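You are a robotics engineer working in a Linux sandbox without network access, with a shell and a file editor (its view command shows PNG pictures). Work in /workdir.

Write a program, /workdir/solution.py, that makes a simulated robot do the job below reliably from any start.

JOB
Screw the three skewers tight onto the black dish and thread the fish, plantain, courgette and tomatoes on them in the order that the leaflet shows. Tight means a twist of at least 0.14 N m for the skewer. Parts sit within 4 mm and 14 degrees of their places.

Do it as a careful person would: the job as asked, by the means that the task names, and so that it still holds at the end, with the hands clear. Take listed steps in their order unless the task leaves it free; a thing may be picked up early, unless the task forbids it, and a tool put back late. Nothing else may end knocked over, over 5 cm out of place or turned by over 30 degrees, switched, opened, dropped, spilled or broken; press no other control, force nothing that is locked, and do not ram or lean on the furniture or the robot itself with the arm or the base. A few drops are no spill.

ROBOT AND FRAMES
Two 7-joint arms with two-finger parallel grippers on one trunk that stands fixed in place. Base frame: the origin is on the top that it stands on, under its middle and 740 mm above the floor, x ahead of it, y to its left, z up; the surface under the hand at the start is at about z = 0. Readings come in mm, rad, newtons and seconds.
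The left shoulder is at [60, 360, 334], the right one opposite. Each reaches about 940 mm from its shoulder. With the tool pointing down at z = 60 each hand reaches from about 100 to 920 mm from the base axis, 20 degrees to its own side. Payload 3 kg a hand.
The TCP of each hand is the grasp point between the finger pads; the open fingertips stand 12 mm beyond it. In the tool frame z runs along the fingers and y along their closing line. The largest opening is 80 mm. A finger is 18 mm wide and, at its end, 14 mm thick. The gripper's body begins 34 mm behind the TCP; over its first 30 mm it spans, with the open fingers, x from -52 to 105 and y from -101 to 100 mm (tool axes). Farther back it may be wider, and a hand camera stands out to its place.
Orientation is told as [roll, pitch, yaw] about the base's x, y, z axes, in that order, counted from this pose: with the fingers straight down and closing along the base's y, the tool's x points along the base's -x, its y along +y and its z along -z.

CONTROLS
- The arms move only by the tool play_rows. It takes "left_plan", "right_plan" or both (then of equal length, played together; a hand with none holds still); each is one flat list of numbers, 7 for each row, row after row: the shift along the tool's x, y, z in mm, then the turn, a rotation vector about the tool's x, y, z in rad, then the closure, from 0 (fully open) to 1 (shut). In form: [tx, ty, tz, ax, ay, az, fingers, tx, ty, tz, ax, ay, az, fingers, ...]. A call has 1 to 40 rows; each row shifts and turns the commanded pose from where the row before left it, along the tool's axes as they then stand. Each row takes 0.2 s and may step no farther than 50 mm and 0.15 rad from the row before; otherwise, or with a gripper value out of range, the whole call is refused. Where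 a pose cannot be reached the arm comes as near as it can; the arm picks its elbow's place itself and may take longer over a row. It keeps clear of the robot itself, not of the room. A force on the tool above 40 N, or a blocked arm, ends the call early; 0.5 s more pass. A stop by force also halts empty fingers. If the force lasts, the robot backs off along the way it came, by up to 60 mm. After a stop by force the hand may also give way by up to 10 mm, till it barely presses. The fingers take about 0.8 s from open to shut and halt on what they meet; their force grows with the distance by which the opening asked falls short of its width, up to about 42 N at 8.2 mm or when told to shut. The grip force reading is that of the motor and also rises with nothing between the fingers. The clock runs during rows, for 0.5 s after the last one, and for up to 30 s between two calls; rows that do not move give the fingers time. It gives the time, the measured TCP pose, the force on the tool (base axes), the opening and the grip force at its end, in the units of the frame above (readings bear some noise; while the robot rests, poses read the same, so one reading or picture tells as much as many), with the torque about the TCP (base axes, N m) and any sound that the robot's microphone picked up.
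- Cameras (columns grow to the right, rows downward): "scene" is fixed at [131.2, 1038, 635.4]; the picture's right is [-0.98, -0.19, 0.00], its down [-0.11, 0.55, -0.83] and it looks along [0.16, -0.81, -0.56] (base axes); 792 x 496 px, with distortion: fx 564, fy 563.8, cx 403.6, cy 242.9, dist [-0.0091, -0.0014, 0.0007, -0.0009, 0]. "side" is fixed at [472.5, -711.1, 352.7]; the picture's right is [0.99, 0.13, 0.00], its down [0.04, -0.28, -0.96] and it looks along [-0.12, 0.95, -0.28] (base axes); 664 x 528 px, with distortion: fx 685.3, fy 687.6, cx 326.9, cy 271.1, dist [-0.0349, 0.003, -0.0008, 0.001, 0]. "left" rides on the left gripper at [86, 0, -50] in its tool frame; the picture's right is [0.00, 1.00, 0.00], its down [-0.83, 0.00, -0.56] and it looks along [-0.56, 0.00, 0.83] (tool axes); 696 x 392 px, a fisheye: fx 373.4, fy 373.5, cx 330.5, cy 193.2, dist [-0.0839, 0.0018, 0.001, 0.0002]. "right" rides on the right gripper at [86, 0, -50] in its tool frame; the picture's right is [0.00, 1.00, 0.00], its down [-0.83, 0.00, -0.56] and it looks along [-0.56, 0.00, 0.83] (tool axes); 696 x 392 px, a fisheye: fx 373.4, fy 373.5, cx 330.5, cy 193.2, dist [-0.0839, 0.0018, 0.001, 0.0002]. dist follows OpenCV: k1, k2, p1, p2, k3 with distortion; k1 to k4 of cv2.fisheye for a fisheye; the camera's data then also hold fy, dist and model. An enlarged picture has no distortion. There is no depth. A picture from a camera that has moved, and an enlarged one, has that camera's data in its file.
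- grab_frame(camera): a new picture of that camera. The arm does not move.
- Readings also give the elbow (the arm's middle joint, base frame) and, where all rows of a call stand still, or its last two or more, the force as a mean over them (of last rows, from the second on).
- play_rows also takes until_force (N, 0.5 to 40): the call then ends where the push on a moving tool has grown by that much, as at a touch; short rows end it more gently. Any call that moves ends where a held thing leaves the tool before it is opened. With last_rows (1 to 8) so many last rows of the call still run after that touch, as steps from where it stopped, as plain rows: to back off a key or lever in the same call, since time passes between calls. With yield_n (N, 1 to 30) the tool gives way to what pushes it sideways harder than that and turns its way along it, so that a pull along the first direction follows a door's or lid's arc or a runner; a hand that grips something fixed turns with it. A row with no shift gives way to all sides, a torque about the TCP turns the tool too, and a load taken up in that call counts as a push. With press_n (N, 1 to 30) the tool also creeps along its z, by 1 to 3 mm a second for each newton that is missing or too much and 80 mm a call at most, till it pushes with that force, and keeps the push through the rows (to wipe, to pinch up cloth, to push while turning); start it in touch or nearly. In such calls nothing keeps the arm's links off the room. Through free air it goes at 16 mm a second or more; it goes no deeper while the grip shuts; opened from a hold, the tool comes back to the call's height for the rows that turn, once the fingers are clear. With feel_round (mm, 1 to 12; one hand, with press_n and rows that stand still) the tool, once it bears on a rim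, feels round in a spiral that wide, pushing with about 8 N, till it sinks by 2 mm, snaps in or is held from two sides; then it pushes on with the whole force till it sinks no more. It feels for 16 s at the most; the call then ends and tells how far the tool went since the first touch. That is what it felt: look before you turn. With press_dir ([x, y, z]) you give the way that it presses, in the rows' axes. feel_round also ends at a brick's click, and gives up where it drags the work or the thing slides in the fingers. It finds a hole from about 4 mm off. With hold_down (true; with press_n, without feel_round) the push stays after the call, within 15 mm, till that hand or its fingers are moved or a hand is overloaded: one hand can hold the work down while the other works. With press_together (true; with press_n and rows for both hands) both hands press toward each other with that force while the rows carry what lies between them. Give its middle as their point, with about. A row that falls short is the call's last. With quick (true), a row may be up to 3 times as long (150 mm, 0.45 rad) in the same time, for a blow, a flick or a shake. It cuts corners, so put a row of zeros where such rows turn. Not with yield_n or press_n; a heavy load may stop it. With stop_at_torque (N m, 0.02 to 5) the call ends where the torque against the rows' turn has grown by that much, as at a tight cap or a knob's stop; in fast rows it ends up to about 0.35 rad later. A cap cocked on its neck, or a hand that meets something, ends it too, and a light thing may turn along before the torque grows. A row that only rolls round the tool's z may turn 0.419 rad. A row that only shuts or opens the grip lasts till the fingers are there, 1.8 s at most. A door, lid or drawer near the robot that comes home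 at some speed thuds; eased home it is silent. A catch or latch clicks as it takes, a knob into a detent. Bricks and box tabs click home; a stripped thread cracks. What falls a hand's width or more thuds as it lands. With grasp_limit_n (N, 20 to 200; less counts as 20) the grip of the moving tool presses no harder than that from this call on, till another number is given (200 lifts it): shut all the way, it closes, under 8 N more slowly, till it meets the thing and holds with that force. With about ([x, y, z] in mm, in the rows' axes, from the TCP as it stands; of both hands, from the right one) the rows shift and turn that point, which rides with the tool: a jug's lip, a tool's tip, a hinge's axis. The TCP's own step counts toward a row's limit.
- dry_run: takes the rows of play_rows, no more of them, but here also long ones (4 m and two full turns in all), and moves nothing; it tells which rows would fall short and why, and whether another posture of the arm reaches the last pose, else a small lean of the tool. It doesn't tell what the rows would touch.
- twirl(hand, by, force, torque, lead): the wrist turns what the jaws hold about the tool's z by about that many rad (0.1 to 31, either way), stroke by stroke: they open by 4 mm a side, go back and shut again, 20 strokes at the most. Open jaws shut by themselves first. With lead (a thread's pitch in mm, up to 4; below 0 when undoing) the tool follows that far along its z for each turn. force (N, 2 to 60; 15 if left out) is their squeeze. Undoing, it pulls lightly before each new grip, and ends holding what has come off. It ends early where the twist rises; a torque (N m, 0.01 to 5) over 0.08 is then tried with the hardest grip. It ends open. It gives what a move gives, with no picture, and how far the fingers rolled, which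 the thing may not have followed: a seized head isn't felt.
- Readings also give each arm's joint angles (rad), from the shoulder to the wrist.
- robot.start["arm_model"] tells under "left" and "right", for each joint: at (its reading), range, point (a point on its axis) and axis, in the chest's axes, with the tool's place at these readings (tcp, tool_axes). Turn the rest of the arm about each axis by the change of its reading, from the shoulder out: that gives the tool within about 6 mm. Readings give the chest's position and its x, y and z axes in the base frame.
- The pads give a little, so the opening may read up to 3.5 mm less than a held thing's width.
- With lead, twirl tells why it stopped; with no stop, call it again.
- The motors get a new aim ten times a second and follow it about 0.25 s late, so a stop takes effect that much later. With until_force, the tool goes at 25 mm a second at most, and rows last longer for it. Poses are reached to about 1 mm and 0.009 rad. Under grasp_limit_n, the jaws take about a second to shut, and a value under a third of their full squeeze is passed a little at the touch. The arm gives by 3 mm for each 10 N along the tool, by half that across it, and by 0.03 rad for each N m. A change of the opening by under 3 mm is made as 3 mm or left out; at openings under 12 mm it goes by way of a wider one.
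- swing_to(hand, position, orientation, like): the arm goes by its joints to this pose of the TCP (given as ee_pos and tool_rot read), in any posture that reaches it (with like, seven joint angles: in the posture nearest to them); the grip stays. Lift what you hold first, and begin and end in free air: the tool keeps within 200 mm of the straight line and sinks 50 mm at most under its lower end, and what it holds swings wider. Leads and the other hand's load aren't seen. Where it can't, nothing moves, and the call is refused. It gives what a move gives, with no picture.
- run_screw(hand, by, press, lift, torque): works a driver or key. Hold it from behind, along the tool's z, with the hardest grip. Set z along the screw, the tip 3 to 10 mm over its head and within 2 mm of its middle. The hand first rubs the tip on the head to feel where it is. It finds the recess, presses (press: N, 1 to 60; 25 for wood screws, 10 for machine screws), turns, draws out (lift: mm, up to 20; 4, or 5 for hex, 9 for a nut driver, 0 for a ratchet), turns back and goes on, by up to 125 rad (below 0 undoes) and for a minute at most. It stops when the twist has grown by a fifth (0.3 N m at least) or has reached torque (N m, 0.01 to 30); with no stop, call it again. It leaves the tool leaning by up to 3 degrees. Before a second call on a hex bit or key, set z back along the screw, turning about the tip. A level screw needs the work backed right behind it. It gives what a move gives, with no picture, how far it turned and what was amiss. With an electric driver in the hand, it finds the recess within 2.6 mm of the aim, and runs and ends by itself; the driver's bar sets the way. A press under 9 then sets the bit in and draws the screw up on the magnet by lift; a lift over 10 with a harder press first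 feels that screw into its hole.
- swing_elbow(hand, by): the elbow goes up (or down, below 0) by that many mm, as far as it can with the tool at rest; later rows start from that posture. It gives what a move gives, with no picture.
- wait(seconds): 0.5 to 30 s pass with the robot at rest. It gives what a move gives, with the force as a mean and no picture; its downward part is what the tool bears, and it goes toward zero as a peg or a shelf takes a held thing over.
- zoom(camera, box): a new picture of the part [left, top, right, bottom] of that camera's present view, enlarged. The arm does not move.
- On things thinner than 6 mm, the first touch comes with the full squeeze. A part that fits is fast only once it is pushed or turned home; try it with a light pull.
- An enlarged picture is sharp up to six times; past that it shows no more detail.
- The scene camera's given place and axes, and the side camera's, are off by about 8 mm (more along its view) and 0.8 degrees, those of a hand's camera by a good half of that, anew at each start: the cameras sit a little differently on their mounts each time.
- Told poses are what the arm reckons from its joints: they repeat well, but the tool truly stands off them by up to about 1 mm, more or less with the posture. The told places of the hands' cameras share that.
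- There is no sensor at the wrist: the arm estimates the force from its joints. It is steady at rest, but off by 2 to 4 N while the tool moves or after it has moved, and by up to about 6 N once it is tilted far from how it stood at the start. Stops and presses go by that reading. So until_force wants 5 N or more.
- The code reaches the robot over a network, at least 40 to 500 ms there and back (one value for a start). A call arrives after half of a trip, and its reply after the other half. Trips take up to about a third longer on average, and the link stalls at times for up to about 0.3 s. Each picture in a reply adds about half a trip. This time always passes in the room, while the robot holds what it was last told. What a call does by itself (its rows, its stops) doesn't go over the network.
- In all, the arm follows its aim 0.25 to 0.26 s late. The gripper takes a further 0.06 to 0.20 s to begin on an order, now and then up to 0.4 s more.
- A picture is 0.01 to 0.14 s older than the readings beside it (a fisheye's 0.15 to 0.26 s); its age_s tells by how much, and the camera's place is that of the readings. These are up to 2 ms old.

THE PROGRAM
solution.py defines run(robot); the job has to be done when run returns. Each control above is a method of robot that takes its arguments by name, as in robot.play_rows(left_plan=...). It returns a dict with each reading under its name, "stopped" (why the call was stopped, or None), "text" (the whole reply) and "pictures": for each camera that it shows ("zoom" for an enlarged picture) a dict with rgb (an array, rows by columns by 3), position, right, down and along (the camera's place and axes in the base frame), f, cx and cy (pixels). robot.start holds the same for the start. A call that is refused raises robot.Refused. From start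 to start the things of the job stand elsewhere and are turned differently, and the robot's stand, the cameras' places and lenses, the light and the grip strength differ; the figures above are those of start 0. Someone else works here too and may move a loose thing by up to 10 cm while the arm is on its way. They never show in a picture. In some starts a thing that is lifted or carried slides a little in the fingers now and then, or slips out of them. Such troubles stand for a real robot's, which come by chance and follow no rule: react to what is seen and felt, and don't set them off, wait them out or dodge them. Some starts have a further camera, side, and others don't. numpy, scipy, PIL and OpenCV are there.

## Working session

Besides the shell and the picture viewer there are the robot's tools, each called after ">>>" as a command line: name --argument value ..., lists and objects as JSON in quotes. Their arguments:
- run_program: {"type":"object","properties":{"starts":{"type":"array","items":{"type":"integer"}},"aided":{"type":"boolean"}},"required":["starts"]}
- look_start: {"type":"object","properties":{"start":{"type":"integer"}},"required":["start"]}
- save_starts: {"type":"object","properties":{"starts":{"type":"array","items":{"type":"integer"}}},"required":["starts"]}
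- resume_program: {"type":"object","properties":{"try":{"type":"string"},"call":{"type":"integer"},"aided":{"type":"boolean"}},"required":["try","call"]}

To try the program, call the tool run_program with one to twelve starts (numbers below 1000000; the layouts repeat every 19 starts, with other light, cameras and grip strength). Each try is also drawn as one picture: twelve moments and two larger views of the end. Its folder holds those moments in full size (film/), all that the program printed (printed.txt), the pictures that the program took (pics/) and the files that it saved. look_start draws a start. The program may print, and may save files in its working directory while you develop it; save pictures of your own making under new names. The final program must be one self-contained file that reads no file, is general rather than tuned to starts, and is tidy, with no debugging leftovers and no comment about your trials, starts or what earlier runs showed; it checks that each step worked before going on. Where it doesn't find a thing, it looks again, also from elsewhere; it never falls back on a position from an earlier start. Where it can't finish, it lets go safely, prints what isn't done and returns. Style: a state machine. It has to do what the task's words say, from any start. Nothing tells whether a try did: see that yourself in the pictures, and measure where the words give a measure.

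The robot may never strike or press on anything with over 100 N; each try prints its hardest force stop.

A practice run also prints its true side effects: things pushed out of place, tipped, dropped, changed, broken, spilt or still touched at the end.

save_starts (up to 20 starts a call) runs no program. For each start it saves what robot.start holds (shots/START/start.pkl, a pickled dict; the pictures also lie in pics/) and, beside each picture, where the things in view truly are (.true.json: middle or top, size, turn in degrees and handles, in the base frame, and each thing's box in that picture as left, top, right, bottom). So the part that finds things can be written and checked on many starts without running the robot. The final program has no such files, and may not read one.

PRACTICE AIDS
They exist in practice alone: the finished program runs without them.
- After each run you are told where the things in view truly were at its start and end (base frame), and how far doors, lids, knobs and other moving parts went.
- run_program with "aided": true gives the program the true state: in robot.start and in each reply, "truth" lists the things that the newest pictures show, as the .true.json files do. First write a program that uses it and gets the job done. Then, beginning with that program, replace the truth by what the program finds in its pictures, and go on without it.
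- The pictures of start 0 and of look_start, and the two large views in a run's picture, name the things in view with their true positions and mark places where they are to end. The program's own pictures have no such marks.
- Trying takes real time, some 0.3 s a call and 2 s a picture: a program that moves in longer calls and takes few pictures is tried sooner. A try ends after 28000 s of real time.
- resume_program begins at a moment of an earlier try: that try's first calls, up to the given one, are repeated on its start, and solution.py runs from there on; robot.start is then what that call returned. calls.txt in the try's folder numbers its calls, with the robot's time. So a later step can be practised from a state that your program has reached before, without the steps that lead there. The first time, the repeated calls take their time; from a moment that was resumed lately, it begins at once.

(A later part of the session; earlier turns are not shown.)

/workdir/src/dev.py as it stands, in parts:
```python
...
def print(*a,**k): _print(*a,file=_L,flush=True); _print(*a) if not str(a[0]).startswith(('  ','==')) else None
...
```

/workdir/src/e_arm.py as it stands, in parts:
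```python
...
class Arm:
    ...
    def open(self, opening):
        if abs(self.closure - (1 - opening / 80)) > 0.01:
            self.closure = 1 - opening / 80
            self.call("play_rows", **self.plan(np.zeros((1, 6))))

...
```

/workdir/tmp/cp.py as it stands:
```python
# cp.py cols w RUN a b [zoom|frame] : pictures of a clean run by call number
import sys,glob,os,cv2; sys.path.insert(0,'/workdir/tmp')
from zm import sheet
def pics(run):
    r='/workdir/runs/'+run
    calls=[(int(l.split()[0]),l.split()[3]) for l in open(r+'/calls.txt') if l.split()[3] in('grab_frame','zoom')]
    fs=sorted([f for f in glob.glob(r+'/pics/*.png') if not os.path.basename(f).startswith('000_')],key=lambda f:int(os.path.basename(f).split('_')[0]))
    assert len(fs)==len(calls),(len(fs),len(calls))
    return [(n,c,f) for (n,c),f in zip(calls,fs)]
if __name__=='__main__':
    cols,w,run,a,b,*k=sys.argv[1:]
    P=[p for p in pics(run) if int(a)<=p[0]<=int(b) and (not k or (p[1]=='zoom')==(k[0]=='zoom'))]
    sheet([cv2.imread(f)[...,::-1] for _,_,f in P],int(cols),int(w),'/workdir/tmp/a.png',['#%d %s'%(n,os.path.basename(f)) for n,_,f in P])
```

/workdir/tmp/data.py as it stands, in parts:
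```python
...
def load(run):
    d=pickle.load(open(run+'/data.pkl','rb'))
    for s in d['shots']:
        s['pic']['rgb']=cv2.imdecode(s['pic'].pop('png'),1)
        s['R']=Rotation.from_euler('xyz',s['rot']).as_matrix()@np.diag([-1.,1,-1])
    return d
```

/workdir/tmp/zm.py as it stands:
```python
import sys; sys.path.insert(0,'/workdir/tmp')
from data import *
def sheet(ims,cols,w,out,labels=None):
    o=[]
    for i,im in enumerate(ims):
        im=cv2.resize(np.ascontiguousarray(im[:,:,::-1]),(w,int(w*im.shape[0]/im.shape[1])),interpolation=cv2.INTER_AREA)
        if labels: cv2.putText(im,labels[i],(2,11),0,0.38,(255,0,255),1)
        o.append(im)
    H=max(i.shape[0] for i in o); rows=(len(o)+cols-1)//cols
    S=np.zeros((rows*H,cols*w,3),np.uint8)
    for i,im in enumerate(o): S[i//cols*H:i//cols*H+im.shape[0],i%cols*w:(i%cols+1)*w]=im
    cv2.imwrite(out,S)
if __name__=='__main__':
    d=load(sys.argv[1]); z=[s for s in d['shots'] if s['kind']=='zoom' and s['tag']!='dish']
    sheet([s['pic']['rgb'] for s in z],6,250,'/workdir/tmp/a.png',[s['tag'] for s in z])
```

View /workdir/tmp/a.png

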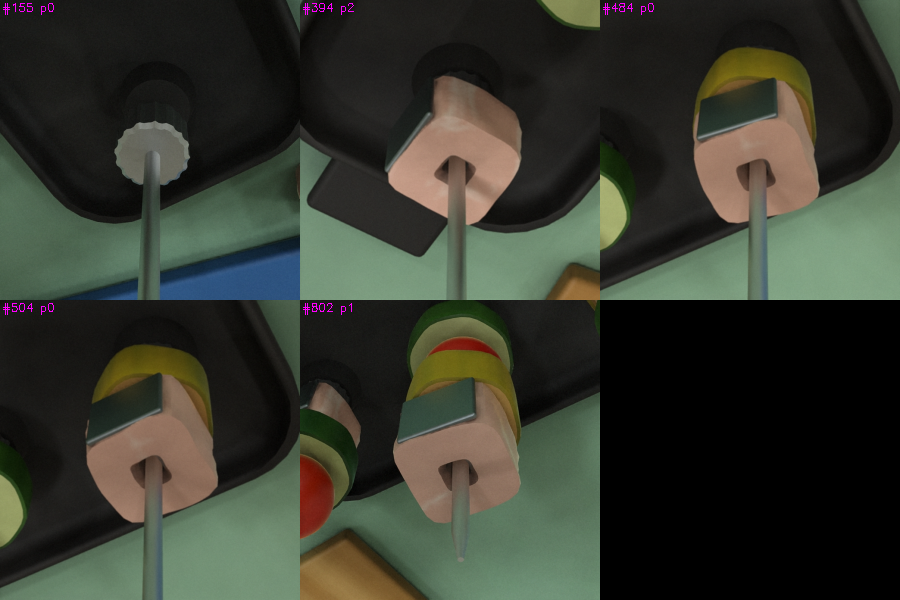

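>>> run_program --starts '[140,141,142,143,144,145,146]'

```text
start 140: the program ran to its end; ended at 1324 s after 802 calls; force stops 0; side effects: none; picture: runs/068_start140/film.png
truly, at the start (base frame, mm): skewer dish middle [314.0, -216.0, 15.0], turned -87.0 degrees; plantain slice middle [185.0, -299.0, 11.0], turned 158.0 degrees; fish chunk middle [437.0, -156.0, 13.0], turned -111.0 degrees; courgette slice middle [526.0, -420.0, 9.0], turned -44.0 degrees; cherry tomato middle [513.0, -560.0, 14.0], turned 45.0 degrees; courgette slice middle [491.0, -331.0, 9.0], turned -87.0 degrees; cherry tomato middle [185.0, -528.0, 14.0], turned -178.0 degrees; plantain slice middle [452.0, -236.0, 11.0], turned 176.0 degrees; fish chunk middle [153.0, -55.0, 18.0], turned -108.0 degrees; fish chunk middle [155.0, 75.0, 25.0], turned -68.0 degrees; courgette slice middle [289.0, -608.0, 9.0], turned -128.0 degrees; cherry tomato middle [511.0, -172.0, 14.0], turned -128.0 degrees; plantain slice middle [454.0, 202.0, 11.0], turned 126.0 degrees; skewer middle [280.0, -545.0, 85.0], turned -90.0 degrees; skewer middle [355.0, -545.0, 85.0], turned -90.0 degrees; skewer middle [430.0, -545.0, 85.0], turned -90.0 degrees
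truly, at the end (base frame, mm): skewer dish middle [316.0, -214.0, 15.0], turned -88.0 degrees; plantain slice middle [319.0, -276.0, 117.0], turned -161.0 degrees; fish chunk middle [319.0, -277.0, 49.0], turned -89.0 degrees; courgette slice middle [316.0, -202.0, 45.0], turned 117.0 degrees; cherry tomato middle [320.0, -277.0, 92.0], turned -161.0 degrees; courgette slice middle [319.0, -278.0, 70.0], turned -21.0 degrees; cherry tomato middle [312.0, -126.0, 113.0], turned -108.0 degrees; plantain slice middle [313.0, -127.0, 47.0], turned 125.0 degrees; fish chunk middle [316.0, -202.0, 115.0], turned -88.0 degrees; fish chunk middle [312.0, -127.0, 70.0], turned -85.0 degrees; courgette slice middle [312.0, -127.0, 91.0], turned 2.0 degrees; cherry tomato middle [316.0, -201.0, 67.0], turned -36.0 degrees; plantain slice middle [316.0, -203.0, 92.0], turned -89.0 degrees; skewer middle [319.0, -277.0, 91.0], turned 3.0 degrees; skewer middle [313.0, -127.0, 91.0], turned -11.0 degrees; skewer middle [316.0, -202.0, 91.0], turned -25.0 degrees

start 141: the program ran to its end; ended at 1698 s after 827 calls; force stops 0; side effects: none; picture: runs/068_start141/film.png
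truly, at the start (base frame, mm): skewer dish middle [362.0, -108.0, 15.0], turned -84.0 degrees; plantain slice middle [197.0, 13.0, 11.0], turned 159.0 degrees; fish chunk middle [166.0, 286.0, 13.0], turned -40.0 degrees; courgette slice middle [418.0, -515.0, 9.0], turned 65.0 degrees; cherry tomato middle [311.0, -368.0, 26.0], turned -125.0 degrees; courgette slice middle [193.0, -447.0, 9.0], turned 138.0 degrees; cherry tomato middle [503.0, -448.0, 14.0], turned 64.0 degrees; plantain slice middle [389.0, 141.0, 23.0], turned -166.0 degrees; fish chunk middle [274.0, 126.0, 25.0], turned 3.0 degrees; fish chunk middle [402.0, 296.0, 25.0], turned -39.0 degrees; courgette slice middle [479.0, -207.0, 9.0], turned 174.0 degrees; cherry tomato middle [182.0, -353.0, 14.0], turned -61.0 degrees; plantain slice middle [181.0, 164.0, 11.0], turned 131.0 degrees; skewer middle [280.0, -445.0, 85.0], turned -90.0 degrees; skewer middle [355.0, -445.0, 85.0], turned -90.0 degrees; skewer middle [430.0, -445.0, 85.0], turned -90.0 degrees
truly, at the end (base frame, mm): skewer dish middle [362.0, -108.0, 15.0], turned -84.0 degrees; plantain slice middle [360.0, -95.0, 92.0], turned 59.0 degrees; fish chunk middle [362.0, -96.0, 115.0], turned -84.0 degrees; courgette slice middle [368.0, -171.0, 70.0], turned 174.0 degrees; cherry tomato middle [368.0, -171.0, 92.0], turned -153.0 degrees; courgette slice middle [353.0, -21.0, 91.0], turned -35.0 degrees; cherry tomato middle [361.0, -95.0, 67.0], turned 101.0 degrees; plantain slice middle [354.0, -22.0, 47.0], turned -155.0 degrees; fish chunk middle [368.0, -170.0, 49.0], turned -83.0 degrees; fish chunk middle [353.0, -21.0, 70.0], turned -83.0 degrees; courgette slice middle [361.0, -96.0, 45.0], turned -44.0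 degrees; cherry tomato middle [355.0, -21.0, 113.0], turned -107.0 degrees; plantain slice middle [368.0, -171.0, 117.0], turned 133.0 degrees; skewer middle [368.0, -170.0, 91.0], turned -72.0 degrees; skewer middle [354.0, -21.0, 91.0], turned -26.0 degrees; skewer middle [361.0, -96.0, 91.0], turned -42.0 degrees

start 142: the program ran to its end; ended at 1406 s after 868 calls; force stops 0; side effects: none; picture: runs/068_start142/film.png
truly, at the start (base frame, mm): skewer dish middle [306.0, 3.0, 15.0], turned -83.0 degrees; plantain slice middle [266.0, 293.0, 23.0], turned 100.0 degrees; fish chunk middle [257.0, 420.0, 19.0], turned -37.0 degrees; courgette slice middle [183.0, -84.0, 9.0], turned -11.0 degrees; cherry tomato middle [443.0, 1.0, 14.0], turned -127.0 degrees; courgette slice middle [507.0, -379.0, 9.0], turned -89.0 degrees; cherry tomato middle [294.0, -276.0, 26.0], turned 167.0 degrees; plantain slice middle [431.0, 443.0, 18.0], turned -26.0 degrees; fish chunk middle [440.0, 267.0, 25.0], turned 147.0 degrees; fish chunk middle [432.0, 193.0, 13.0], turned 49.0 degrees; courgette slice middle [224.0, -263.0, 9.0], turned 76.0 degrees; cherry tomato middle [322.0, -429.0, 14.0], turned 82.0 degrees; plantain slice middle [202.0, 229.0, 11.0], turned 23.0 degrees; skewer middle [295.0, -326.0, 85.0], turned -90.0 degrees; skewer middle [370.0, -326.0, 85.0], turned -90.0 degrees; skewer middle [445.0, -327.0, 85.0], turned -90.0 degrees
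truly, at the end (base frame, mm): skewer dish middle [303.0, 1.0, 15.0], turned -84.0 degrees; plantain slice middle [310.0, -61.0, 117.0], turned 129.0 degrees; fish chunk middle [302.0, 13.0, 115.0], turned -85.0 degrees; courgette slice middle [302.0, 13.0, 45.0], turned 144.0 degrees; cherry tomato middle [303.0, 14.0, 67.0], turned -59.0 degrees; courgette slice middle [294.0, 88.0, 91.0], turned -12.0 degrees; cherry tomato middle [295.0, 87.0, 113.0], turned -53.0 degrees; plantain slice middle [303.0, 14.0, 92.0], turned 61.0 degrees; fish chunk middle [309.0, -61.0, 49.0], turned -85.0 degrees; fish chunk middle [294.0, 88.0, 70.0], turned -85.0 degrees; courgette slice middle [309.0, -62.0, 70.0], turned -170.0 degrees; cherry tomato middle [310.0, -62.0, 92.0], turned 69.0 degrees; plantain slice middle [294.0, 87.0, 47.0], turned -11.0 degrees; skewer middle [294.0, 88.0, 91.0], turned 82.0 degrees; skewer middle [302.0, 13.0, 91.0], turned -40.0 degrees; skewer middle [310.0, -61.0, 91.0], turned -51.0 degrees
pick: stopped in row 3 (right hand): the held thing left the tool; the commanded pose is now the measured one
inspect: the skewer is not on its post

start 143: the program ran to its end; ended at 1289 s after 800 calls; force stops 0; side effects: none; picture: runs/068_start143/film.png
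truly, at the start (base frame, mm): skewer dish middle [395.0, -107.0, 15.0], turned -5.0 degrees; plantain slice middle [433.0, 270.0, 11.0], turned -128.0 degrees; fish chunk middle [267.0, 65.0, 25.0], turned 20.0 degrees; courgette slice middle [384.0, -233.0, 9.0], turned -13.0 degrees; cherry tomato middle [180.0, -404.0, 14.0], turned -114.0 degrees; courgette slice middle [469.0, -494.0, 9.0], turned 125.0 degrees; cherry tomato middle [503.0, -328.0, 14.0], turned 168.0 degrees; plantain slice middle [254.0, 312.0, 11.0], turned -109.0 degrees; fish chunk middle [433.0, 179.0, 25.0], turned -146.0 degrees; fish chunk middle [343.0, 120.0, 25.0], turned 11.0 degrees; courgette slice middle [525.0, -266.0, 9.0], turned -112.0 degrees; cherry tomato middle [367.0, -535.0, 14.0], turned -133.0 degrees; plantain slice middle [193.0, 238.0, 11.0], turned -166.0 degrees; skewer middle [241.0, -456.0, 85.0], turned -90.0 degrees; skewer middle [316.0, -456.0, 85.0], turned -90.0 degrees; skewer middle [391.0, -457.0, 85.0], turned -90.0 degrees
truly, at the end (base frame, mm): skewer dish middle [400.0, -107.0, 15.0], turned -5.0 degrees; plantain slice middle [388.0, -106.0, 92.0], turned -77.0 degrees; fish chunk middle [313.0, -99.0, 70.0], turned -6.0 degrees; courgette slice middle [388.0, -106.0, 45.0], turned -25.0 degrees; cherry tomato middle [314.0, -100.0, 113.0], turned -38.0 degrees; courgette slice middle [461.0, -113.0, 70.0], turned 170.0 degrees; cherry tomato middle [462.0, -111.0, 92.0], turned -166.0 degrees; plantain slice middle [462.0, -113.0, 117.0], turned -77.0 degrees; fish chunk middle [387.0, -107.0, 115.0], turned -10.0 degrees; fish chunk middle [462.0, -113.0, 49.0], turned -4.0 degrees; courgette slice middle [312.0, -99.0, 91.0], turned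 -92.0 degrees; cherry tomato middle [387.0, -107.0, 67.0], turned -1.0 degrees; plantain slice middle [312.0, -100.0, 47.0], turned 61.0 degrees; skewer middle [462.0, -112.0, 91.0], turned -139.0 degrees; skewer middle [313.0, -99.0, 91.0], turned -38.0 degrees; skewer middle [388.0, -106.0, 91.0], turned -19.0 degrees

start 144: the program ran to its end; ended at 1500 s after 822 calls; force stops 0; side effects: none; picture: runs/068_start144/film.png
truly, at the start (base frame, mm): skewer dish middle [327.0, -14.0, 15.0], turned -85.0 degrees; plantain slice middle [192.0, -64.0, 11.0], turned 29.0 degrees; fish chunk middle [335.0, 257.0, 25.0], turned -30.0 degrees; courgette slice middle [327.0, -242.0, 21.0], turned 84.0 degrees; cherry tomato middle [193.0, -163.0, 14.0], turned 0.0 degrees; courgette slice middle [186.0, -252.0, 9.0], turned -61.0 degrees; cherry tomato middle [521.0, -238.0, 14.0], turned -39.0 degrees; plantain slice middle [187.0, 33.0, 11.0], turned -147.0 degrees; fish chunk middle [218.0, 382.0, 13.0], turned 29.0 degrees; fish chunk middle [342.0, 394.0, 13.0], turned 5.0 degrees; courgette slice middle [210.0, -403.0, 9.0], turned -2.0 degrees; cherry tomato middle [489.0, -102.0, 14.0], turned 118.0 degrees; plantain slice middle [491.0, 162.0, 17.0], turned 53.0 degrees; skewer middle [269.0, -351.0, 85.0], turned -86.0 degrees; skewer middle [344.0, -346.0, 85.0], turned -86.0 degrees; skewer middle [419.0, -341.0, 85.0], turned -86.0 degrees
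truly, at the end (base frame, mm): skewer dish middle [328.0, -13.0, 15.0], turned -86.0 degrees; plantain slice middle [332.0, -75.0, 117.0], turned 59.0 degrees; fish chunk middle [334.0, -75.0, 49.0], turned -93.0 degrees; courgette slice middle [327.0, 0.0, 45.0], turned 118.0 degrees; cherry tomato middle [328.0, 0.0, 67.0], turned 4.0 degrees; courgette slice middle [334.0, -75.0, 70.0], turned -89.0 degrees; cherry tomato middle [322.0, 74.0, 113.0], turned 13.0 degrees; plantain slice middle [322.0, 74.0, 47.0], turned -157.0 degrees; fish chunk middle [327.0, 0.0, 115.0], turned -86.0 degrees; fish chunk middle [321.0, 74.0, 70.0], turned -87.0 degrees; courgette slice middle [323.0, 75.0, 91.0], turned 177.0 degrees; cherry tomato middle [334.0, -76.0, 92.0], turned 101.0 degrees; plantain slice middle [327.0, 0.0, 92.0], turned -157.0 degrees; skewer middle [333.0, -75.0, 91.0], turned -102.0 degrees; skewer middle [322.0, 74.0, 91.0], turned 86.0 degrees; skewer middle [328.0, 0.0, 91.0], turned -24.0 degrees

start 145: the program ran to its end; ended at 1391 s after 870 calls; force stops 0; side effects: none; picture: runs/068_start145/film.png
truly, at the start (base frame, mm): skewer dish middle [287.0, -2.0, 15.0], turned -77.0 degrees; plantain slice middle [470.0, 111.0, 11.0], turned -82.0 degrees; fish chunk middle [328.0, 293.0, 25.0], turned -65.0 degrees; courgette slice middle [345.0, -426.0, 9.0], turned 96.0 degrees; cherry tomato middle [507.0, -357.0, 14.0], turned 25.0 degrees; courgette slice middle [189.0, -308.0, 9.0], turned 97.0 degrees; cherry tomato middle [337.0, -252.0, 26.0], turned -37.0 degrees; plantain slice middle [416.0, 415.0, 18.0], turned 122.0 degrees; fish chunk middle [270.0, 436.0, 13.0], turned 173.0 degrees;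 fish chunk middle [336.0, 390.0, 25.0], turned 1.0 degrees; courgette slice middle [489.0, -281.0, 21.0], turned -142.0 degrees; cherry tomato middle [485.0, 13.0, 14.0], turned -54.0 degrees; plantain slice middle [498.0, -68.0, 11.0], turned -45.0 degrees; skewer middle [295.0, -342.0, 85.0], turned -91.0 degrees; skewer middle [370.0, -343.0, 85.0], turned -91.0 degrees; skewer middle [445.0, -343.0, 85.0], turned -91.0 degrees
truly, at the end (base frame, mm): skewer dish middle [288.0, 3.0, 15.0], turned -78.0 degrees; plantain slice middle [286.0, 16.0, 92.0], turned 67.0 degrees; fish chunk middle [270.0, 88.0, 70.0], turned -79.0 degrees; courgette slice middle [301.0, -58.0, 70.0], turned 136.0 degrees; cherry tomato middle [302.0, -58.0, 92.0], turned 80.0 degrees; courgette slice middle [270.0, 89.0, 91.0], turned -110.0 degrees; cherry tomato middle [270.0, 89.0, 113.0], turned -16.0 degrees; plantain slice middle [302.0, -58.0, 117.0], turned 64.0 degrees; fish chunk middle [286.0, 14.0, 115.0], turned -80.0 degrees; fish chunk middle [302.0, -57.0, 49.0], turned -79.0 degrees; courgette slice middle [285.0, 16.0, 45.0], turned -74.0 degrees; cherry tomato middle [285.0, 15.0, 67.0], turned -43.0 degrees; plantain slice middle [269.0, 88.0, 47.0], turned -4.0 degrees; skewer middle [302.0, -58.0, 91.0], turned -92.0 degrees; skewer middle [270.0, 88.0, 91.0], turned 86.0 degrees; skewer middle [286.0, 15.0, 91.0], turned -20.0 degrees

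start 146: the program ran to its end; ended at 1760 s after 1043 calls; force stops 0; side effects: none; picture: runs/068_start146/film.png
truly, at the start (base frame, mm): skewer dish middle [335.0, 188.0, 15.0], turned -90.0 degrees; plantain slice middle [222.0, 345.0, 11.0], turned -75.0 degrees; fish chunk middle [225.0, 266.0, 13.0], turned 64.0 degrees; courgette slice middle [371.0, -35.0, 21.0], turned 136.0 degrees; cherry tomato middle [524.0, 79.0, 14.0], turned 117.0 degrees; courgette slice middle [361.0, -207.0, 9.0], turned 90.0 degrees; cherry tomato middle [190.0, -21.0, 14.0], turned -114.0 degrees; plantain slice middle [187.0, 417.0, 11.0], turned 112.0 degrees; fish chunk middle [422.0, 353.0, 18.0], turned -168.0 degrees; fish chunk middle [494.0, 502.0, 19.0], turned 7.0 degrees; courgette slice middle [448.0, 285.0, 9.0], turned 139.0 degrees; cherry tomato middle [185.0, -165.0, 14.0], turned 172.0 degrees; plantain slice middle [203.0, 567.0, 11.0], turned 116.0 degrees; skewer middle [280.0, -145.0, 85.0], turned -90.0 degrees; skewer middle [355.0, -145.0, 85.0], turned -90.0 degrees; skewer middle [430.0, -145.0, 85.0], turned -90.0 degrees
truly, at the end (base frame, mm): skewer dish middle [337.0, 186.0, 15.0], turned -91.0 degrees; plantain slice middle [337.0, 198.0, 92.0], turned -14.0 degrees; fish chunk middle [336.0, 123.0, 49.0], turned -90.0 degrees; courgette slice middle [336.0, 199.0, 45.0], turned 154.0 degrees; cherry tomato middle [336.0, 199.0, 67.0], turned 107.0 degrees; courgette slice middle [338.0, 274.0, 91.0], turned 27.0 degrees; cherry tomato middle [336.0, 124.0, 92.0], turned -119.0 degrees; plantain slice middle [336.0, 124.0, 117.0], turned -18.0 degrees; fish chunk middle [338.0, 273.0, 70.0], turned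 -84.0 degrees; fish chunk middle [337.0, 199.0, 115.0], turned -93.0 degrees; courgette slice middle [335.0, 123.0, 70.0], turned 100.0 degrees; cherry tomato middle [338.0, 273.0, 113.0], turned 91.0 degrees; plantain slice middle [337.0, 273.0, 47.0], turned 123.0 degrees; skewer middle [338.0, 274.0, 91.0], turned 33.0 degrees; skewer middle [337.0, 199.0, 91.0], turned -62.0 degrees; skewer middle [336.0, 124.0, 91.0], turned -78.0 degrees
carry: stopped (left hand): the held thing left the tool; the commanded pose is now the measured one
inspect: the skewer is not on its post
align: the fish has slipped out of the fingers
inspect: the fish is not on its post
```

```bash
cd /workdir; cmp solution.py tmp/clean_v2.py && echo same; cat runs/068_*/printed.txt
```

```text
same
pick: stopped in row 3 (right hand): the held thing left the tool; the commanded pose is now the measured one
inspect: the skewer is not on its post
carry: stopped (left hand): the held thing left the tool; the commanded pose is now the measured one
inspect: the skewer is not on its post
align: the fish has slipped out of the fingers
inspect: the fish is not on its post
```

>>> run_program --starts '[147,148,149,150,151,152]'

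```text
start 147: the program ran to its end; ended at 1329 s after 866 calls; force stops 0; side effects: none; picture: runs/069_start147/film.png
truly, at the start (base frame, mm): skewer dish middle [308.0, -52.0, 15.0], turned -73.0 degrees; plantain slice middle [189.0, 312.0, 11.0], turned 77.0 degrees; fish chunk middle [405.0, 272.0, 25.0], turned 7.0 degrees; courgette slice middle [191.0, -244.0, 9.0], turned 18.0 degrees; cherry tomato middle [353.0, -474.0, 14.0], turned 33.0 degrees; courgette slice middle [192.0, -427.0, 9.0], turned -162.0 degrees; cherry tomato middle [442.0, -6.0, 14.0], turned -52.0 degrees; plantain slice middle [496.0, 224.0, 16.0], turned -91.0 degrees; fish chunk middle [185.0, 137.0, 13.0], turned 109.0 degrees; fish chunk middle [328.0, 358.0, 13.0], turned -37.0 degrees; courgette slice middle [526.0, -19.0, 9.0], turned 120.0 degrees; cherry tomato middle [511.0, -343.0, 14.0], turned 69.0 degrees; plantain slice middle [338.0, 189.0, 23.0], turned 134.0 degrees; skewer middle [280.0, -395.0, 85.0], turned -90.0 degrees; skewer middle [355.0, -395.0, 85.0], turned -90.0 degrees; skewer middle [430.0, -395.0, 85.0], turned -90.0 degrees
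truly, at the end (base frame, mm): skewer dish middle [311.0, -52.0, 15.0], turned -74.0 degrees; plantain slice middle [328.0, -111.0, 117.0], turned -2.0 degrees; fish chunk middle [287.0, 32.0, 70.0], turned -76.0 degrees; courgette slice middle [328.0, -112.0, 70.0], turned -105.0 degrees; cherry tomato middle [328.0, -111.0, 92.0], turned 96.0 degrees; courgette slice middle [287.0, 33.0, 91.0], turned 51.0 degrees; cherry tomato middle [307.0, -40.0, 67.0], turned -54.0 degrees; plantain slice middle [308.0, -40.0, 92.0], turned 69.0 degrees; fish chunk middle [328.0, -112.0, 49.0], turned -73.0 degrees; fish chunk middle [308.0, -40.0, 115.0], turned -74.0 degrees; courgette slice middle [308.0, -40.0, 45.0], turned 127.0 degrees; cherry tomato middle [287.0, 32.0, 113.0], turned 129.0 degrees; plantain slice middle [286.0, 32.0, 47.0], turned 142.0 degrees; skewer middle [328.0, -112.0, 91.0], turned -76.0 degrees; skewer middle [287.0, 32.0, 91.0], turned -28.0 degrees; skewer middle [307.0, -40.0, 91.0], turned -32.0 degrees
carry: the tomato has slipped out of the fingers
inspect: the tomato is not on its post

start 148: the program ran to its end; ended at 2270 s after 1359 calls; force stops 0; side effects: none; picture: runs/069_start148/film.png
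truly, at the start (base frame, mm): skewer dish middle [335.0, 88.0, 15.0], turned -90.0 degrees; plantain slice middle [202.0, 454.0, 11.0], turned -113.0 degrees; fish chunk middle [493.0, 295.0, 18.0], turned -176.0 degrees; courgette slice middle [441.0, 162.0, 9.0], turned -155.0 degrees; cherry tomato middle [472.0, 35.0, 14.0], turned -145.0 degrees; courgette slice middle [307.0, -146.0, 21.0], turned 166.0 degrees; cherry tomato middle [206.0, 35.0, 14.0], turned -80.0 degrees; plantain slice middle [212.0, 157.0, 11.0], turned -127.0 degrees; fish chunk middle [236.0, 348.0, 25.0], turned 33.0 degrees; fish chunk middle [313.0, 331.0, 25.0], turned -26.0 degrees; courgette slice middle [178.0, -232.0, 9.0], turned -117.0 degrees; cherry tomato middle [194.0, -35.0, 14.0], turned 32.0 degrees; plantain slice middle [318.0, 394.0, 23.0], turned 177.0 degrees; skewer middle [305.0, -262.0, 85.0], turned -101.0 degrees; skewer middle [378.0, -277.0, 85.0], turned -101.0 degrees; skewer middle [452.0, -292.0, 85.0], turned -101.0 degrees
truly, at the end (base frame, mm): skewer dish middle [335.0, 89.0, 15.0], turned -91.0 degrees; plantain slice middle [333.0, 26.0, 117.0], turned 52.0 degrees; fish chunk middle [517.0, 299.0, 17.0], turned 83.0 degrees; courgette slice middle [334.0, 101.0, 45.0], turned -110.0 degrees; cherry tomato middle [334.0, 101.0, 67.0], turned 82.0 degrees; courgette slice middle [333.0, 26.0, 70.0], turned 179.0 degrees; cherry tomato middle [337.0, 176.0, 113.0], turned -63.0 degrees; plantain slice middle [336.0, 175.0, 47.0], turned -167.0 degrees; fish chunk middle [336.0, 175.0, 70.0], turned -99.0 degrees; fish chunk middle [333.0, 25.0, 49.0], turned -91.0 degrees; courgette slice middle [336.0, 176.0, 91.0], turned -170.0 degrees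; cherry tomato middle [333.0, 26.0, 92.0], turned -75.0 degrees; plantain slice middle [335.0, 101.0, 92.0], turned 53.0 degrees; skewer middle [333.0, 26.0, 91.0], turned -179.0 degrees; skewer middle [337.0, 176.0, 91.0], turned -58.0 degrees; skewer middle [335.0, 101.0, 91.0], turned -60.0 degrees
carry: the fish has slipped out of the fingers
inspect: the fish is not on its post
locate: the fish is not where it was
make_room: the fish is not where it was
locate: the fish is not where it was
locate: the fish is not where it was
locate: the fish is not where it was
carry: the tomato has slipped out of the fingers
inspect: the tomato is not on its post
locate: the fish is not where it was
choose: no fish is to be seen
locate: the fish is not where it was
choose: no fish is to be seen
choose: no fish is to be seen
choose: no fish is to be seen
Not done: skewer 2 lacks fish.

start 149: the program ran to its end; ended at 1218 s after 784 calls; force stops 0; side effects: none; picture: runs/069_start149/film.png
truly, at the start (base frame, mm): skewer dish middle [377.0, 2.0, 15.0], turned -88.0 degrees; plantain slice middle [329.0, 234.0, 23.0], turned 174.0 degrees; fish chunk middle [481.0, 71.0, 13.0], turned 177.0 degrees; courgette slice middle [516.0, -331.0, 9.0], turned 167.0 degrees; cherry tomato middle [207.0, -205.0, 14.0], turned 111.0 degrees; courgette slice middle [463.0, -433.0, 9.0], turned -108.0 degrees; cherry tomato middle [500.0, -184.0, 14.0], turned -174.0 degrees; plantain slice middle [181.0, 88.0, 11.0], turned -6.0 degrees; fish chunk middle [223.0, 169.0, 25.0], turned 141.0 degrees; fish chunk middle [451.0, 186.0, 13.0], turned -119.0 degrees; courgette slice middle [443.0, -174.0, 21.0], turned -4.0 degrees; cherry tomato middle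 [352.0, -200.0, 26.0], turned 17.0 degrees; plantain slice middle [439.0, 252.0, 18.0], turned 62.0 degrees; skewer middle [280.0, -345.0, 85.0], turned -90.0 degrees; skewer middle [355.0, -345.0, 85.0], turned -90.0 degrees; skewer middle [430.0, -345.0, 85.0], turned -90.0 degrees
truly, at the end (base frame, mm): skewer dish middle [379.0, 0.0, 15.0], turned -89.0 degrees; plantain slice middle [381.0, -63.0, 117.0], turned 54.0 degrees; fish chunk middle [381.0, -63.0, 49.0], turned -89.0 degrees; courgette slice middle [378.0, 88.0, 91.0], turned -131.0 degrees; cherry tomato middle [377.0, 87.0, 113.0], turned -133.0 degrees; courgette slice middle [380.0, -62.0, 70.0], turned -9.0 degrees; cherry tomato middle [378.0, 11.0, 67.0], turned -149.0 degrees; plantain slice middle [377.0, 87.0, 47.0], turned -17.0 degrees; fish chunk middle [377.0, 87.0, 70.0], turned -94.0 degrees; fish chunk middle [380.0, 12.0, 115.0], turned -90.0 degrees; courgette slice middle [379.0, 12.0, 45.0], turned 36.0 degrees; cherry tomato middle [380.0, -63.0, 92.0], turned 34.0 degrees; plantain slice middle [379.0, 11.0, 92.0], turned -16.0 degrees; skewer middle [380.0, -63.0, 91.0], turned -135.0 degrees; skewer middle [377.0, 87.0, 91.0], turned 75.0 degrees; skewer middle [379.0, 12.0, 91.0], turned -32.0 degrees

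start 150: the program ran to its end; ended at 1288 s after 823 calls; force stops 0; side effects: none; picture: runs/069_start150/film.png
truly, at the start (base frame, mm): skewer dish middle [335.0, -212.0, 15.0], turned -90.0 degrees; plantain slice middle [161.0, 11.0, 23.0], turned -147.0 degrees; fish chunk middle [126.0, 170.0, 25.0], turned 149.0 degrees; courgette slice middle [473.0, -622.0, 9.0], turned 63.0 degrees; cherry tomato middle [177.0, -204.0, 14.0], turned 134.0 degrees; courgette slice middle [400.0, -631.0, 9.0], turned 146.0 degrees; cherry tomato middle [238.0, -244.0, 14.0], turned 176.0 degrees; plantain slice middle [378.0, 96.0, 18.0], turned -88.0 degrees; fish chunk middle [443.0, -97.0, 13.0], turned -110.0 degrees; fish chunk middle [260.0, 223.0, 19.0], turned 152.0 degrees; courgette slice middle [154.0, -569.0, 16.0], turned 99.0 degrees; cherry tomato middle [516.0, -206.0, 14.0], turned -72.0 degrees; plantain slice middle [439.0, -169.0, 11.0], turned -63.0 degrees; skewer middle [213.0, -538.0, 85.0], turned -89.0 degrees; skewer middle [288.0, -537.0, 85.0], turned -89.0 degrees; skewer middle [363.0, -537.0, 85.0], turned -89.0 degrees
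truly, at the end (base frame, mm): skewer dish middle [341.0, -212.0, 15.0], turned -91.0 degrees; plantain slice middle [339.0, -274.0, 117.0], turned 125.0 degrees; fish chunk middle [342.0, -200.0, 115.0], turned -91.0 degrees; courgette slice middle [339.0, -276.0, 70.0], turned -134.0 degrees; cherry tomato middle [342.0, -126.0, 113.0], turned 142.0 degrees; courgette slice middle [341.0, -201.0, 45.0], turned -147.0 degrees; cherry tomato middle [339.0, -274.0, 92.0], turned 163.0 degrees; plantain slice middle [341.0, -200.0, 92.0], turned 126.0 degrees; fish chunk middle [339.0, -275.0, 49.0], turned -90.0 degrees; fish chunk middle [344.0, -125.0, 70.0], turned -86.0 degrees; courgette slice middle [344.0, -126.0, 91.0], turned -130.0 degrees; cherry tomato middle [341.0, -200.0, 67.0], turned -56.0 degrees; plantain slice middle [344.0, -125.0, 47.0], turned 57.0 degrees; skewer middle [339.0, -275.0, 91.0], turned -46.0 degrees; skewer middle [343.0, -125.0, 91.0], turned 0.0 degrees; skewer middle [341.0, -200.0, 91.0], turned -29.0 degrees

start 151: the program ran to its end; ended at 1345 s after 864 calls; force stops 0; side effects: none; picture: runs/069_start151/film.png
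truly, at the start (base frame, mm): skewer dish middle [325.0, 82.0, 15.0], turned 2.0 degrees; plantain slice middle [251.0, 294.0, 18.0], turned -81.0 degrees; fish chunk middle [194.0, 347.0, 13.0], turned -104.0 degrees; courgette slice middle [193.0, -63.0, 9.0], turned -37.0 degrees; cherry tomato middle [198.0, -207.0, 14.0], turned 11.0 degrees; courgette slice middle [354.0, -37.0, 21.0], turned 127.0 degrees; cherry tomato middle [592.0, -169.0, 14.0], turned -63.0 degrees; plantain slice middle [306.0, 218.0, 11.0], turned 145.0 degrees; fish chunk middle [268.0, 437.0, 25.0], turned 110.0 degrees; fish chunk middle [493.0, 287.0, 17.0], turned -3.0 degrees; courgette slice middle [413.0, -333.0, 9.0], turned 1.0 degrees; cherry tomato middle [508.0, -306.0, 14.0], turned 58.0 degrees; plantain slice middle [336.0, 501.0, 23.0], turned 102.0 degrees; skewer middle [341.0, -212.0, 85.0], turned -89.0 degrees; skewer middle [416.0, -210.0, 85.0], turned -89.0 degrees; skewer middle [491.0, -209.0, 85.0], turned -89.0 degrees
truly, at the end (base frame, mm): skewer dish middle [328.0, 81.0, 15.0], turned 1.0 degrees; plantain slice middle [251.0, 294.0, 18.0], turned -81.0 degrees; fish chunk middle [194.0, 347.0, 13.0], turned -104.0 degrees; courgette slice middle [193.0, -63.0, 9.0], turned -37.0 degrees; cherry tomato middle [198.0, -207.0, 14.0], turned 11.0 degrees; courgette slice middle [532.0, 37.0, 9.0], turned 111.0 degrees; cherry tomato middle [592.0, -169.0, 14.0], turned -63.0 degrees; plantain slice middle [306.0, 218.0, 11.0], turned 145.0 degrees; fish chunk middle [268.0, 437.0, 25.0], turned 110.0 degrees; fish chunk middle [493.0, 287.0, 17.0], turned -3.0 degrees; courgette slice middle [413.0, -333.0, 9.0], turned 1.0 degrees; cherry tomato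 middle [508.0, -306.0, 14.0], turned 58.0 degrees; plantain slice middle [336.0, 501.0, 23.0], turned 102.0 degrees; skewer middle [316.0, 81.0, 91.0], turned -76.0 degrees; skewer middle [241.0, 79.0, 91.0], turned -60.0 degrees; skewer middle [506.0, -170.0, 78.0], turned -91.0 degrees
pick: stopped in row 4 (right hand): the held thing left the tool; the commanded pose is now the measured one
inspect: the skewer is not on its post
locate: the skewer is not where it was
locate: the skewer is not where it was
locate: the skewer is not where it was
locate: the skewer is not where it was
locate: the skewer is not where it was
locate: the skewer is not where it was
locate: the skewer is not where it was
locate: the skewer is not where it was
locate: the skewer is not where it was
locate: the skewer is not where it was
locate: the skewer is not where it was
locate: the skewer is not where it was
locate: the skewer is not where it was
Not done: skewer 1 lacks plantain, fish, courgette, tomato.
Not done: skewer 2 lacks courgette, tomato, plantain, fish.
Not done: skewer 3 is not screwed tight.
Not done: skewer 3 lacks fish, courgette, tomato, plantain.

start 152: the program ran to its end; ended at 1214 s after 767 calls; force stops 0; side effects: none; picture: runs/069_start152/film.png
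truly, at the start (base frame, mm): skewer dish middle [351.0, 189.0, 15.0], turned -87.0 degrees; plantain slice middle [210.0, 182.0, 11.0], turned -20.0 degrees; fish chunk middle [332.0, 566.0, 25.0], turned -36.0 degrees; courgette slice middle [547.0, -142.0, 9.0], turned 56.0 degrees; cherry tomato middle [177.0, -16.0, 14.0], turned -35.0 degrees; courgette slice middle [250.0, -138.0, 9.0], turned 88.0 degrees; cherry tomato middle [476.0, 126.0, 14.0], turned -15.0 degrees; plantain slice middle [180.0, 246.0, 11.0], turned 16.0 degrees; fish chunk middle [225.0, 442.0, 25.0], turned -53.0 degrees; fish chunk middle [210.0, 583.0, 25.0], turned -78.0 degrees; courgette slice middle [516.0, 60.0, 9.0], turned 60.0 degrees; cherry tomato middle [455.0, 185.0, 14.0], turned 117.0 degrees; plantain slice middle [388.0, 398.0, 23.0], turned -11.0 degrees; skewer middle [321.0, -184.0, 85.0], turned -85.0 degrees; skewer middle [396.0, -178.0, 85.0], turned -85.0 degrees; skewer middle [471.0, -172.0, 85.0], turned -85.0 degrees
truly, at the end (base frame, mm): skewer dish middle [353.0, 187.0, 15.0], turned -87.0 degrees; plantain slice middle [353.0, 199.0, 92.0], turned 128.0 degrees; fish chunk middle [356.0, 124.0, 49.0], turned -92.0 degrees; courgette slice middle [350.0, 275.0, 91.0], turned 99.0 degrees; cherry tomato middle [349.0, 274.0, 113.0], turned 40.0 degrees; courgette slice middle [356.0, 125.0, 70.0], turned 40.0 degrees; cherry tomato middle [357.0, 125.0, 92.0], turned -31.0 degrees; plantain slice middle [356.0, 125.0, 117.0], turned -14.0 degrees; fish chunk middle [353.0, 200.0, 115.0], turned -89.0 degrees; fish chunk middle [350.0, 274.0, 70.0], turned -81.0 degrees; courgette slice middle [352.0, 200.0, 45.0], turned 54.0 degrees; cherry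 tomato middle [353.0, 200.0, 67.0], turned -32.0 degrees; plantain slice middle [350.0, 274.0, 47.0], turned -92.0 degrees; skewer middle [353.0, 200.0, 91.0], turned -53.0 degrees; skewer middle [349.0, 274.0, 91.0], turned 66.0 degrees; skewer middle [356.0, 125.0, 91.0], turned -53.0 degrees
```

```bash
cd /workdir; export OMP_NUM_THREADS=1; cat tmp/cs.py; python tmp/cs.py 069_start151 | tail -c 1500; cat tmp/sh.py | head -40
```

```text
import sys,re
r=sys.argv[1]
L=[l.split() for l in open(f'/workdir/runs/{r}/calls.txt')]
ab=dict(play_rows='p',swing_to='s',wait='w',grab_frame='G',zoom='Z',dry_run='d',twirl='T')
s=''.join(ab.get(l[3],'?') for l in L)
# split at each 'locate' (two looks with zoom)
for m in re.finditer(r's+wGZ(?:s+wGZ)+.*?(?=s+wGZs+wGZ|$)',s): print(m.start()+1,re.sub(r'p{6,}',lambda k:'p%d'%len(k[0]),m[0]))
67 sswGZswGZpsdpwGppppsdp6
94 swGZswGZpsdpwGpppwppwGZ
117 swGZswGZpswGswGswGswGsswGswGswGswG
151 swGZswGZpsdpwGppppsdwGZpwGZppTppppsdwGp10wGZppppwGZpp
211 sswGZswGZpsdpwGppppsdwGZpwGZppTTppppsdwGp10wGZppppwGZppp
274 swGZswGZswGZswGZswGZwswGswGswGswGspswGswGswGswG
321 sswGZswGZswGZswGZswGZwswGswGswGswGsswGswGswGswG
368 sswGZsswGZswGZswGZswGZwswGswGswGswGsswGswGswGswG
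416 sswGZswGZswGZswGZswGZwswGswGswGswGsswGswGswGswG
463 sswGZswGZswGZswGZswGZwswGswGswGswGsswGswGswGswG
510 sswGZsswGZswGZswGZswGZwswGswGswGswGsswGswGswGswG
558 sswGZswGZswGZswGZswGZwswGswGswGswGsswGswGswGswG
605 sswGZswGZswGZswGZswGZwswGswGswGswGsswGswGswGswG
652 sswGZsswGZswGZswGZswGZwswGswGswGswGsswGswGswGswG
700 sswGZswGZswGZswGZswGZwswGswGswGswGsswGswGswGswG
747 sswGZswGZswGZswGZswGZwswGswGswGswGsswGswGswGswG
794 sswGZsswGZswGZswGZswGZwswGswGswGswGsswGswGswGswG
842 sswGZswGZswGZswGZswGZws
import sys; sys.path.insert(0,'/workdir/tmp'); sys.path.insert(0,'/workdir/src')
from zm import sheet
from h_job import *
import pickle,glob
np.set_printoptions(suppress=True,precision=2,linewidth=200)
KN={k.name:k for k in (*KINDS,SKEWER)}
def shots(r): return pickle.load(open(r+'/shots.pkl','rb'))
def mk(s):
    pic=dict(s['pic']); pic['rgb']=cv2.imdecode(pic['png'],1)
    v=View(pic,s['R'],s['mount'],s['T']); padded=finger_boxes(s['opening'])+[[-3],[3]]
    v.open=~np.any([v.cover(s['p']+b@s['R'].T) for b in corners(padded)],axis=0); return v
def iszoom(s): return s['pic'].get('model')!='fisheye'
def draw(g,c,A):
    im=g.view.rgb.copy(); im[~g.view.open]//=2; k=max(1,int(g.view.scale(c)/2.5))
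    for o,col in((g.outline,(255,0,255)),(g.face,(0,255,255))):
        if o:
            for u in o.pixels: cv2.circle(im,tuple(int(a) for a in u),k,col,-1)
    if g.hole is not None: cv2.circle(im,tuple(int(a) for a in g.view.pixels(g.view.eye+g.hole*100)[0]),2*k,(0,255,255),-1)
    cv2.polylines(im,[cv2.convexHull(np.int32(g.view.pixels(g.kind.body@A.T+c)))],True,(255,255,0),max(1,k-1))
    return im
if __name__=='__main__':
    # sh.py cols width run:state[:zoom|frame] or run:n0-n1 ...
    ims=[];lab=[]
    for a in sys.argv[3:]:
        r,sel,*k=a.split(':')
        for s in shots(glob.glob('/workdir/runs/'+r)[0]):
            ok=s['state']==sel if sel[0].isalpha() else int(sel.split('-')[0])<=s['n']<=int(sel.split('-')[-1])
            if ok and (not k or iszoom(s)==(k[0]=='zoom')): ims.append(mk(s).rgb); lab.append('%s #%d %s'%(r,s['n'],s['state']))
    sheet(ims[:36],int(sys.argv[1]),int(sys.argv[2]),'/workdir/tmp/a.png',lab)
```

```bash
cd /workdir; export OMP_NUM_THREADS=1; python tmp/cp.py 5 250 069_start151 270 295; mkdir -p tmp/keep; for s in 148 151; do mkdir -p tmp/keep/$s; cp runs/069_start$s/calls.txt tmp/keep/$s/; done; du -sh runs/069_start1{48,51}/pics
```

```text
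180M	runs/069_start148/pics
124M	runs/069_start151/pics
```

View /workdir/tmp/a.png

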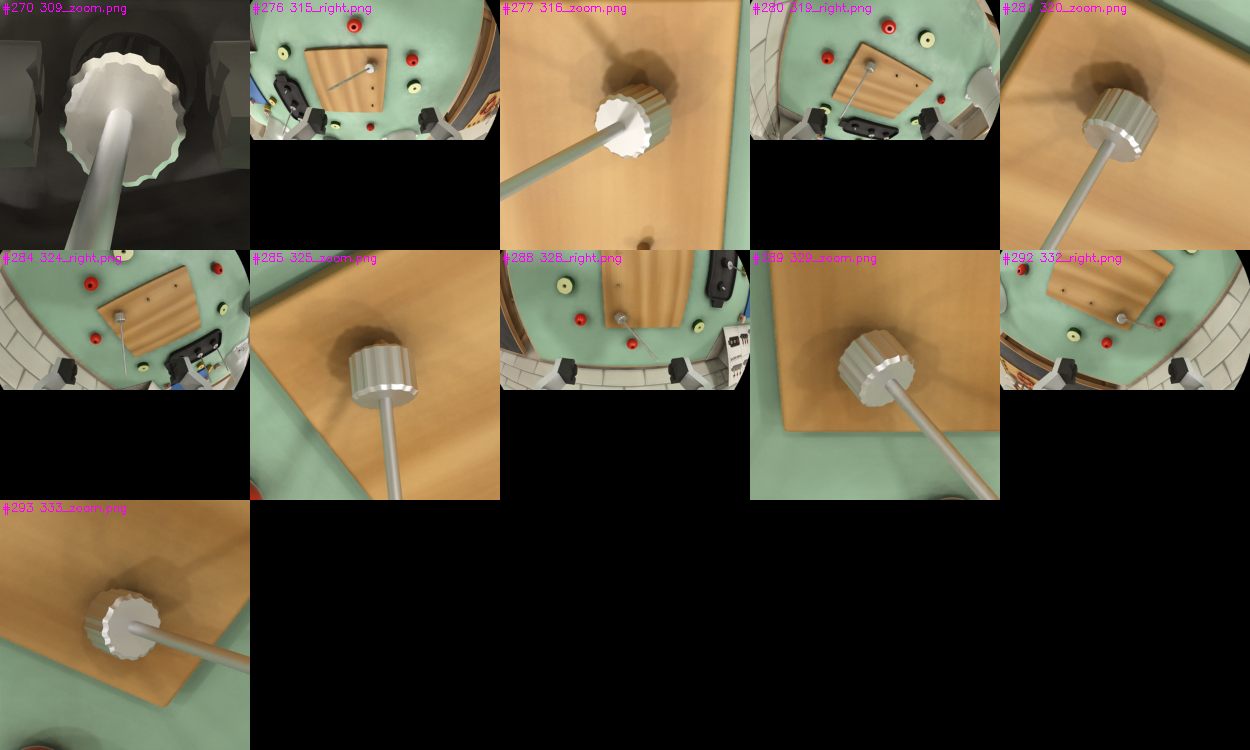

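```bash
cd /workdir; export OMP_NUM_THREADS=1; python - <<'EOF'
import sys,cv2,json,numpy as np; sys.path.insert(0,'tmp')
from cp import pics; from zm import sheet
P=[p for p in pics('069_start148')]
out=[]
for i,(n,c,f) in enumerate(P):
    if c!='zoom': continue
    j=json.load(open(f[:-4]+'.json')); e,a=np.array(j['position']),np.array(j['along'])
    if np.linalg.norm(np.cross(np.array([512,298,17])-e,a))<30: out.append((n,f,P[i-1][2]))
print([o[0] for o in out])
S=out[:15]
sheet([cv2.imread(o[1])[...,::-1] for o in S],5,250,'tmp/a.png',['#%d'%o[0] for o in S])
EOF
python tmp/cs.py 069_start148 | tail -22
```

```text
[356, 360, 364, 427, 431, 435, 439, 443, 687, 691, 695, 699, 703, 734, 738, 742, 746, 750, 1110, 1114, 1118, 1122, 1126, 1263, 1267, 1271, 1275, 1279]
423 sswGZswGZswGZswGZswGZwswGswGswGswGsswGswGswGswG
470 sswGZswGZswGZpsdpwGp6sdp6
503 swGZswGZswGZpsdpwGp9sdwGpwGp7wGZswGZp
552 swGZswGZpsdpwGppppsdwGpwGpwGppwGppppwGZp
592 swGZswGZpsdpwGppppsdwGpwGp8wGZp
629 swGZswGZswGZswGZswGZswGZswGZwswGswGswGswGsswGswGswGswG
683 sswGZswGZswGZswGZswGZwswGswGswGswGsswGswGswGswG
730 sswGZswGZswGZswGZswGZwswGswGswGswGsswGswGswGswG
777 swGZswGZsswGZswGZpssdpwGp14sdp6
823 swGZswGZswGZwswGswGswGswGsswGswGswGswG
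861 swGZswGZswGZpsdpwGp9sdwGpwGp7wGZ
905 swGZswGZp
914 swGZswGZpsdpwGp7wGwGpwGZ
943 swGZswGZpswGswGswGswGsswGswGswGswG
977 swGZswGZpsdpwGpp
993 swGZswGZpsdpwGpppppsdwGpwGpwGpppwGppppwGZ
1034 sswGZswGZpsdpwGppppsdwGpwGp6wGZp
1070 swGZswGZpsdpwGppppsdwGpwGp8wGZp
1107 swGZswGZswGZswGZswGZwswGswGswGswGspswGswGswGswG
1154 swGZswGZpsdpwGpppppsdwGpwGpwGppwGppppwGZ
1194 sswGZswGZpsdpwGppppsdwGpwGp8wGZwpswGswGswGswGspswGswGswGswG
1259 sswGZswGZswGZswGZswGZwswGswGswGswGsswGswGswGswGwswGswGswGswGsswGswGswGswGwswGswGswGswGsswGswGswGswGws
```

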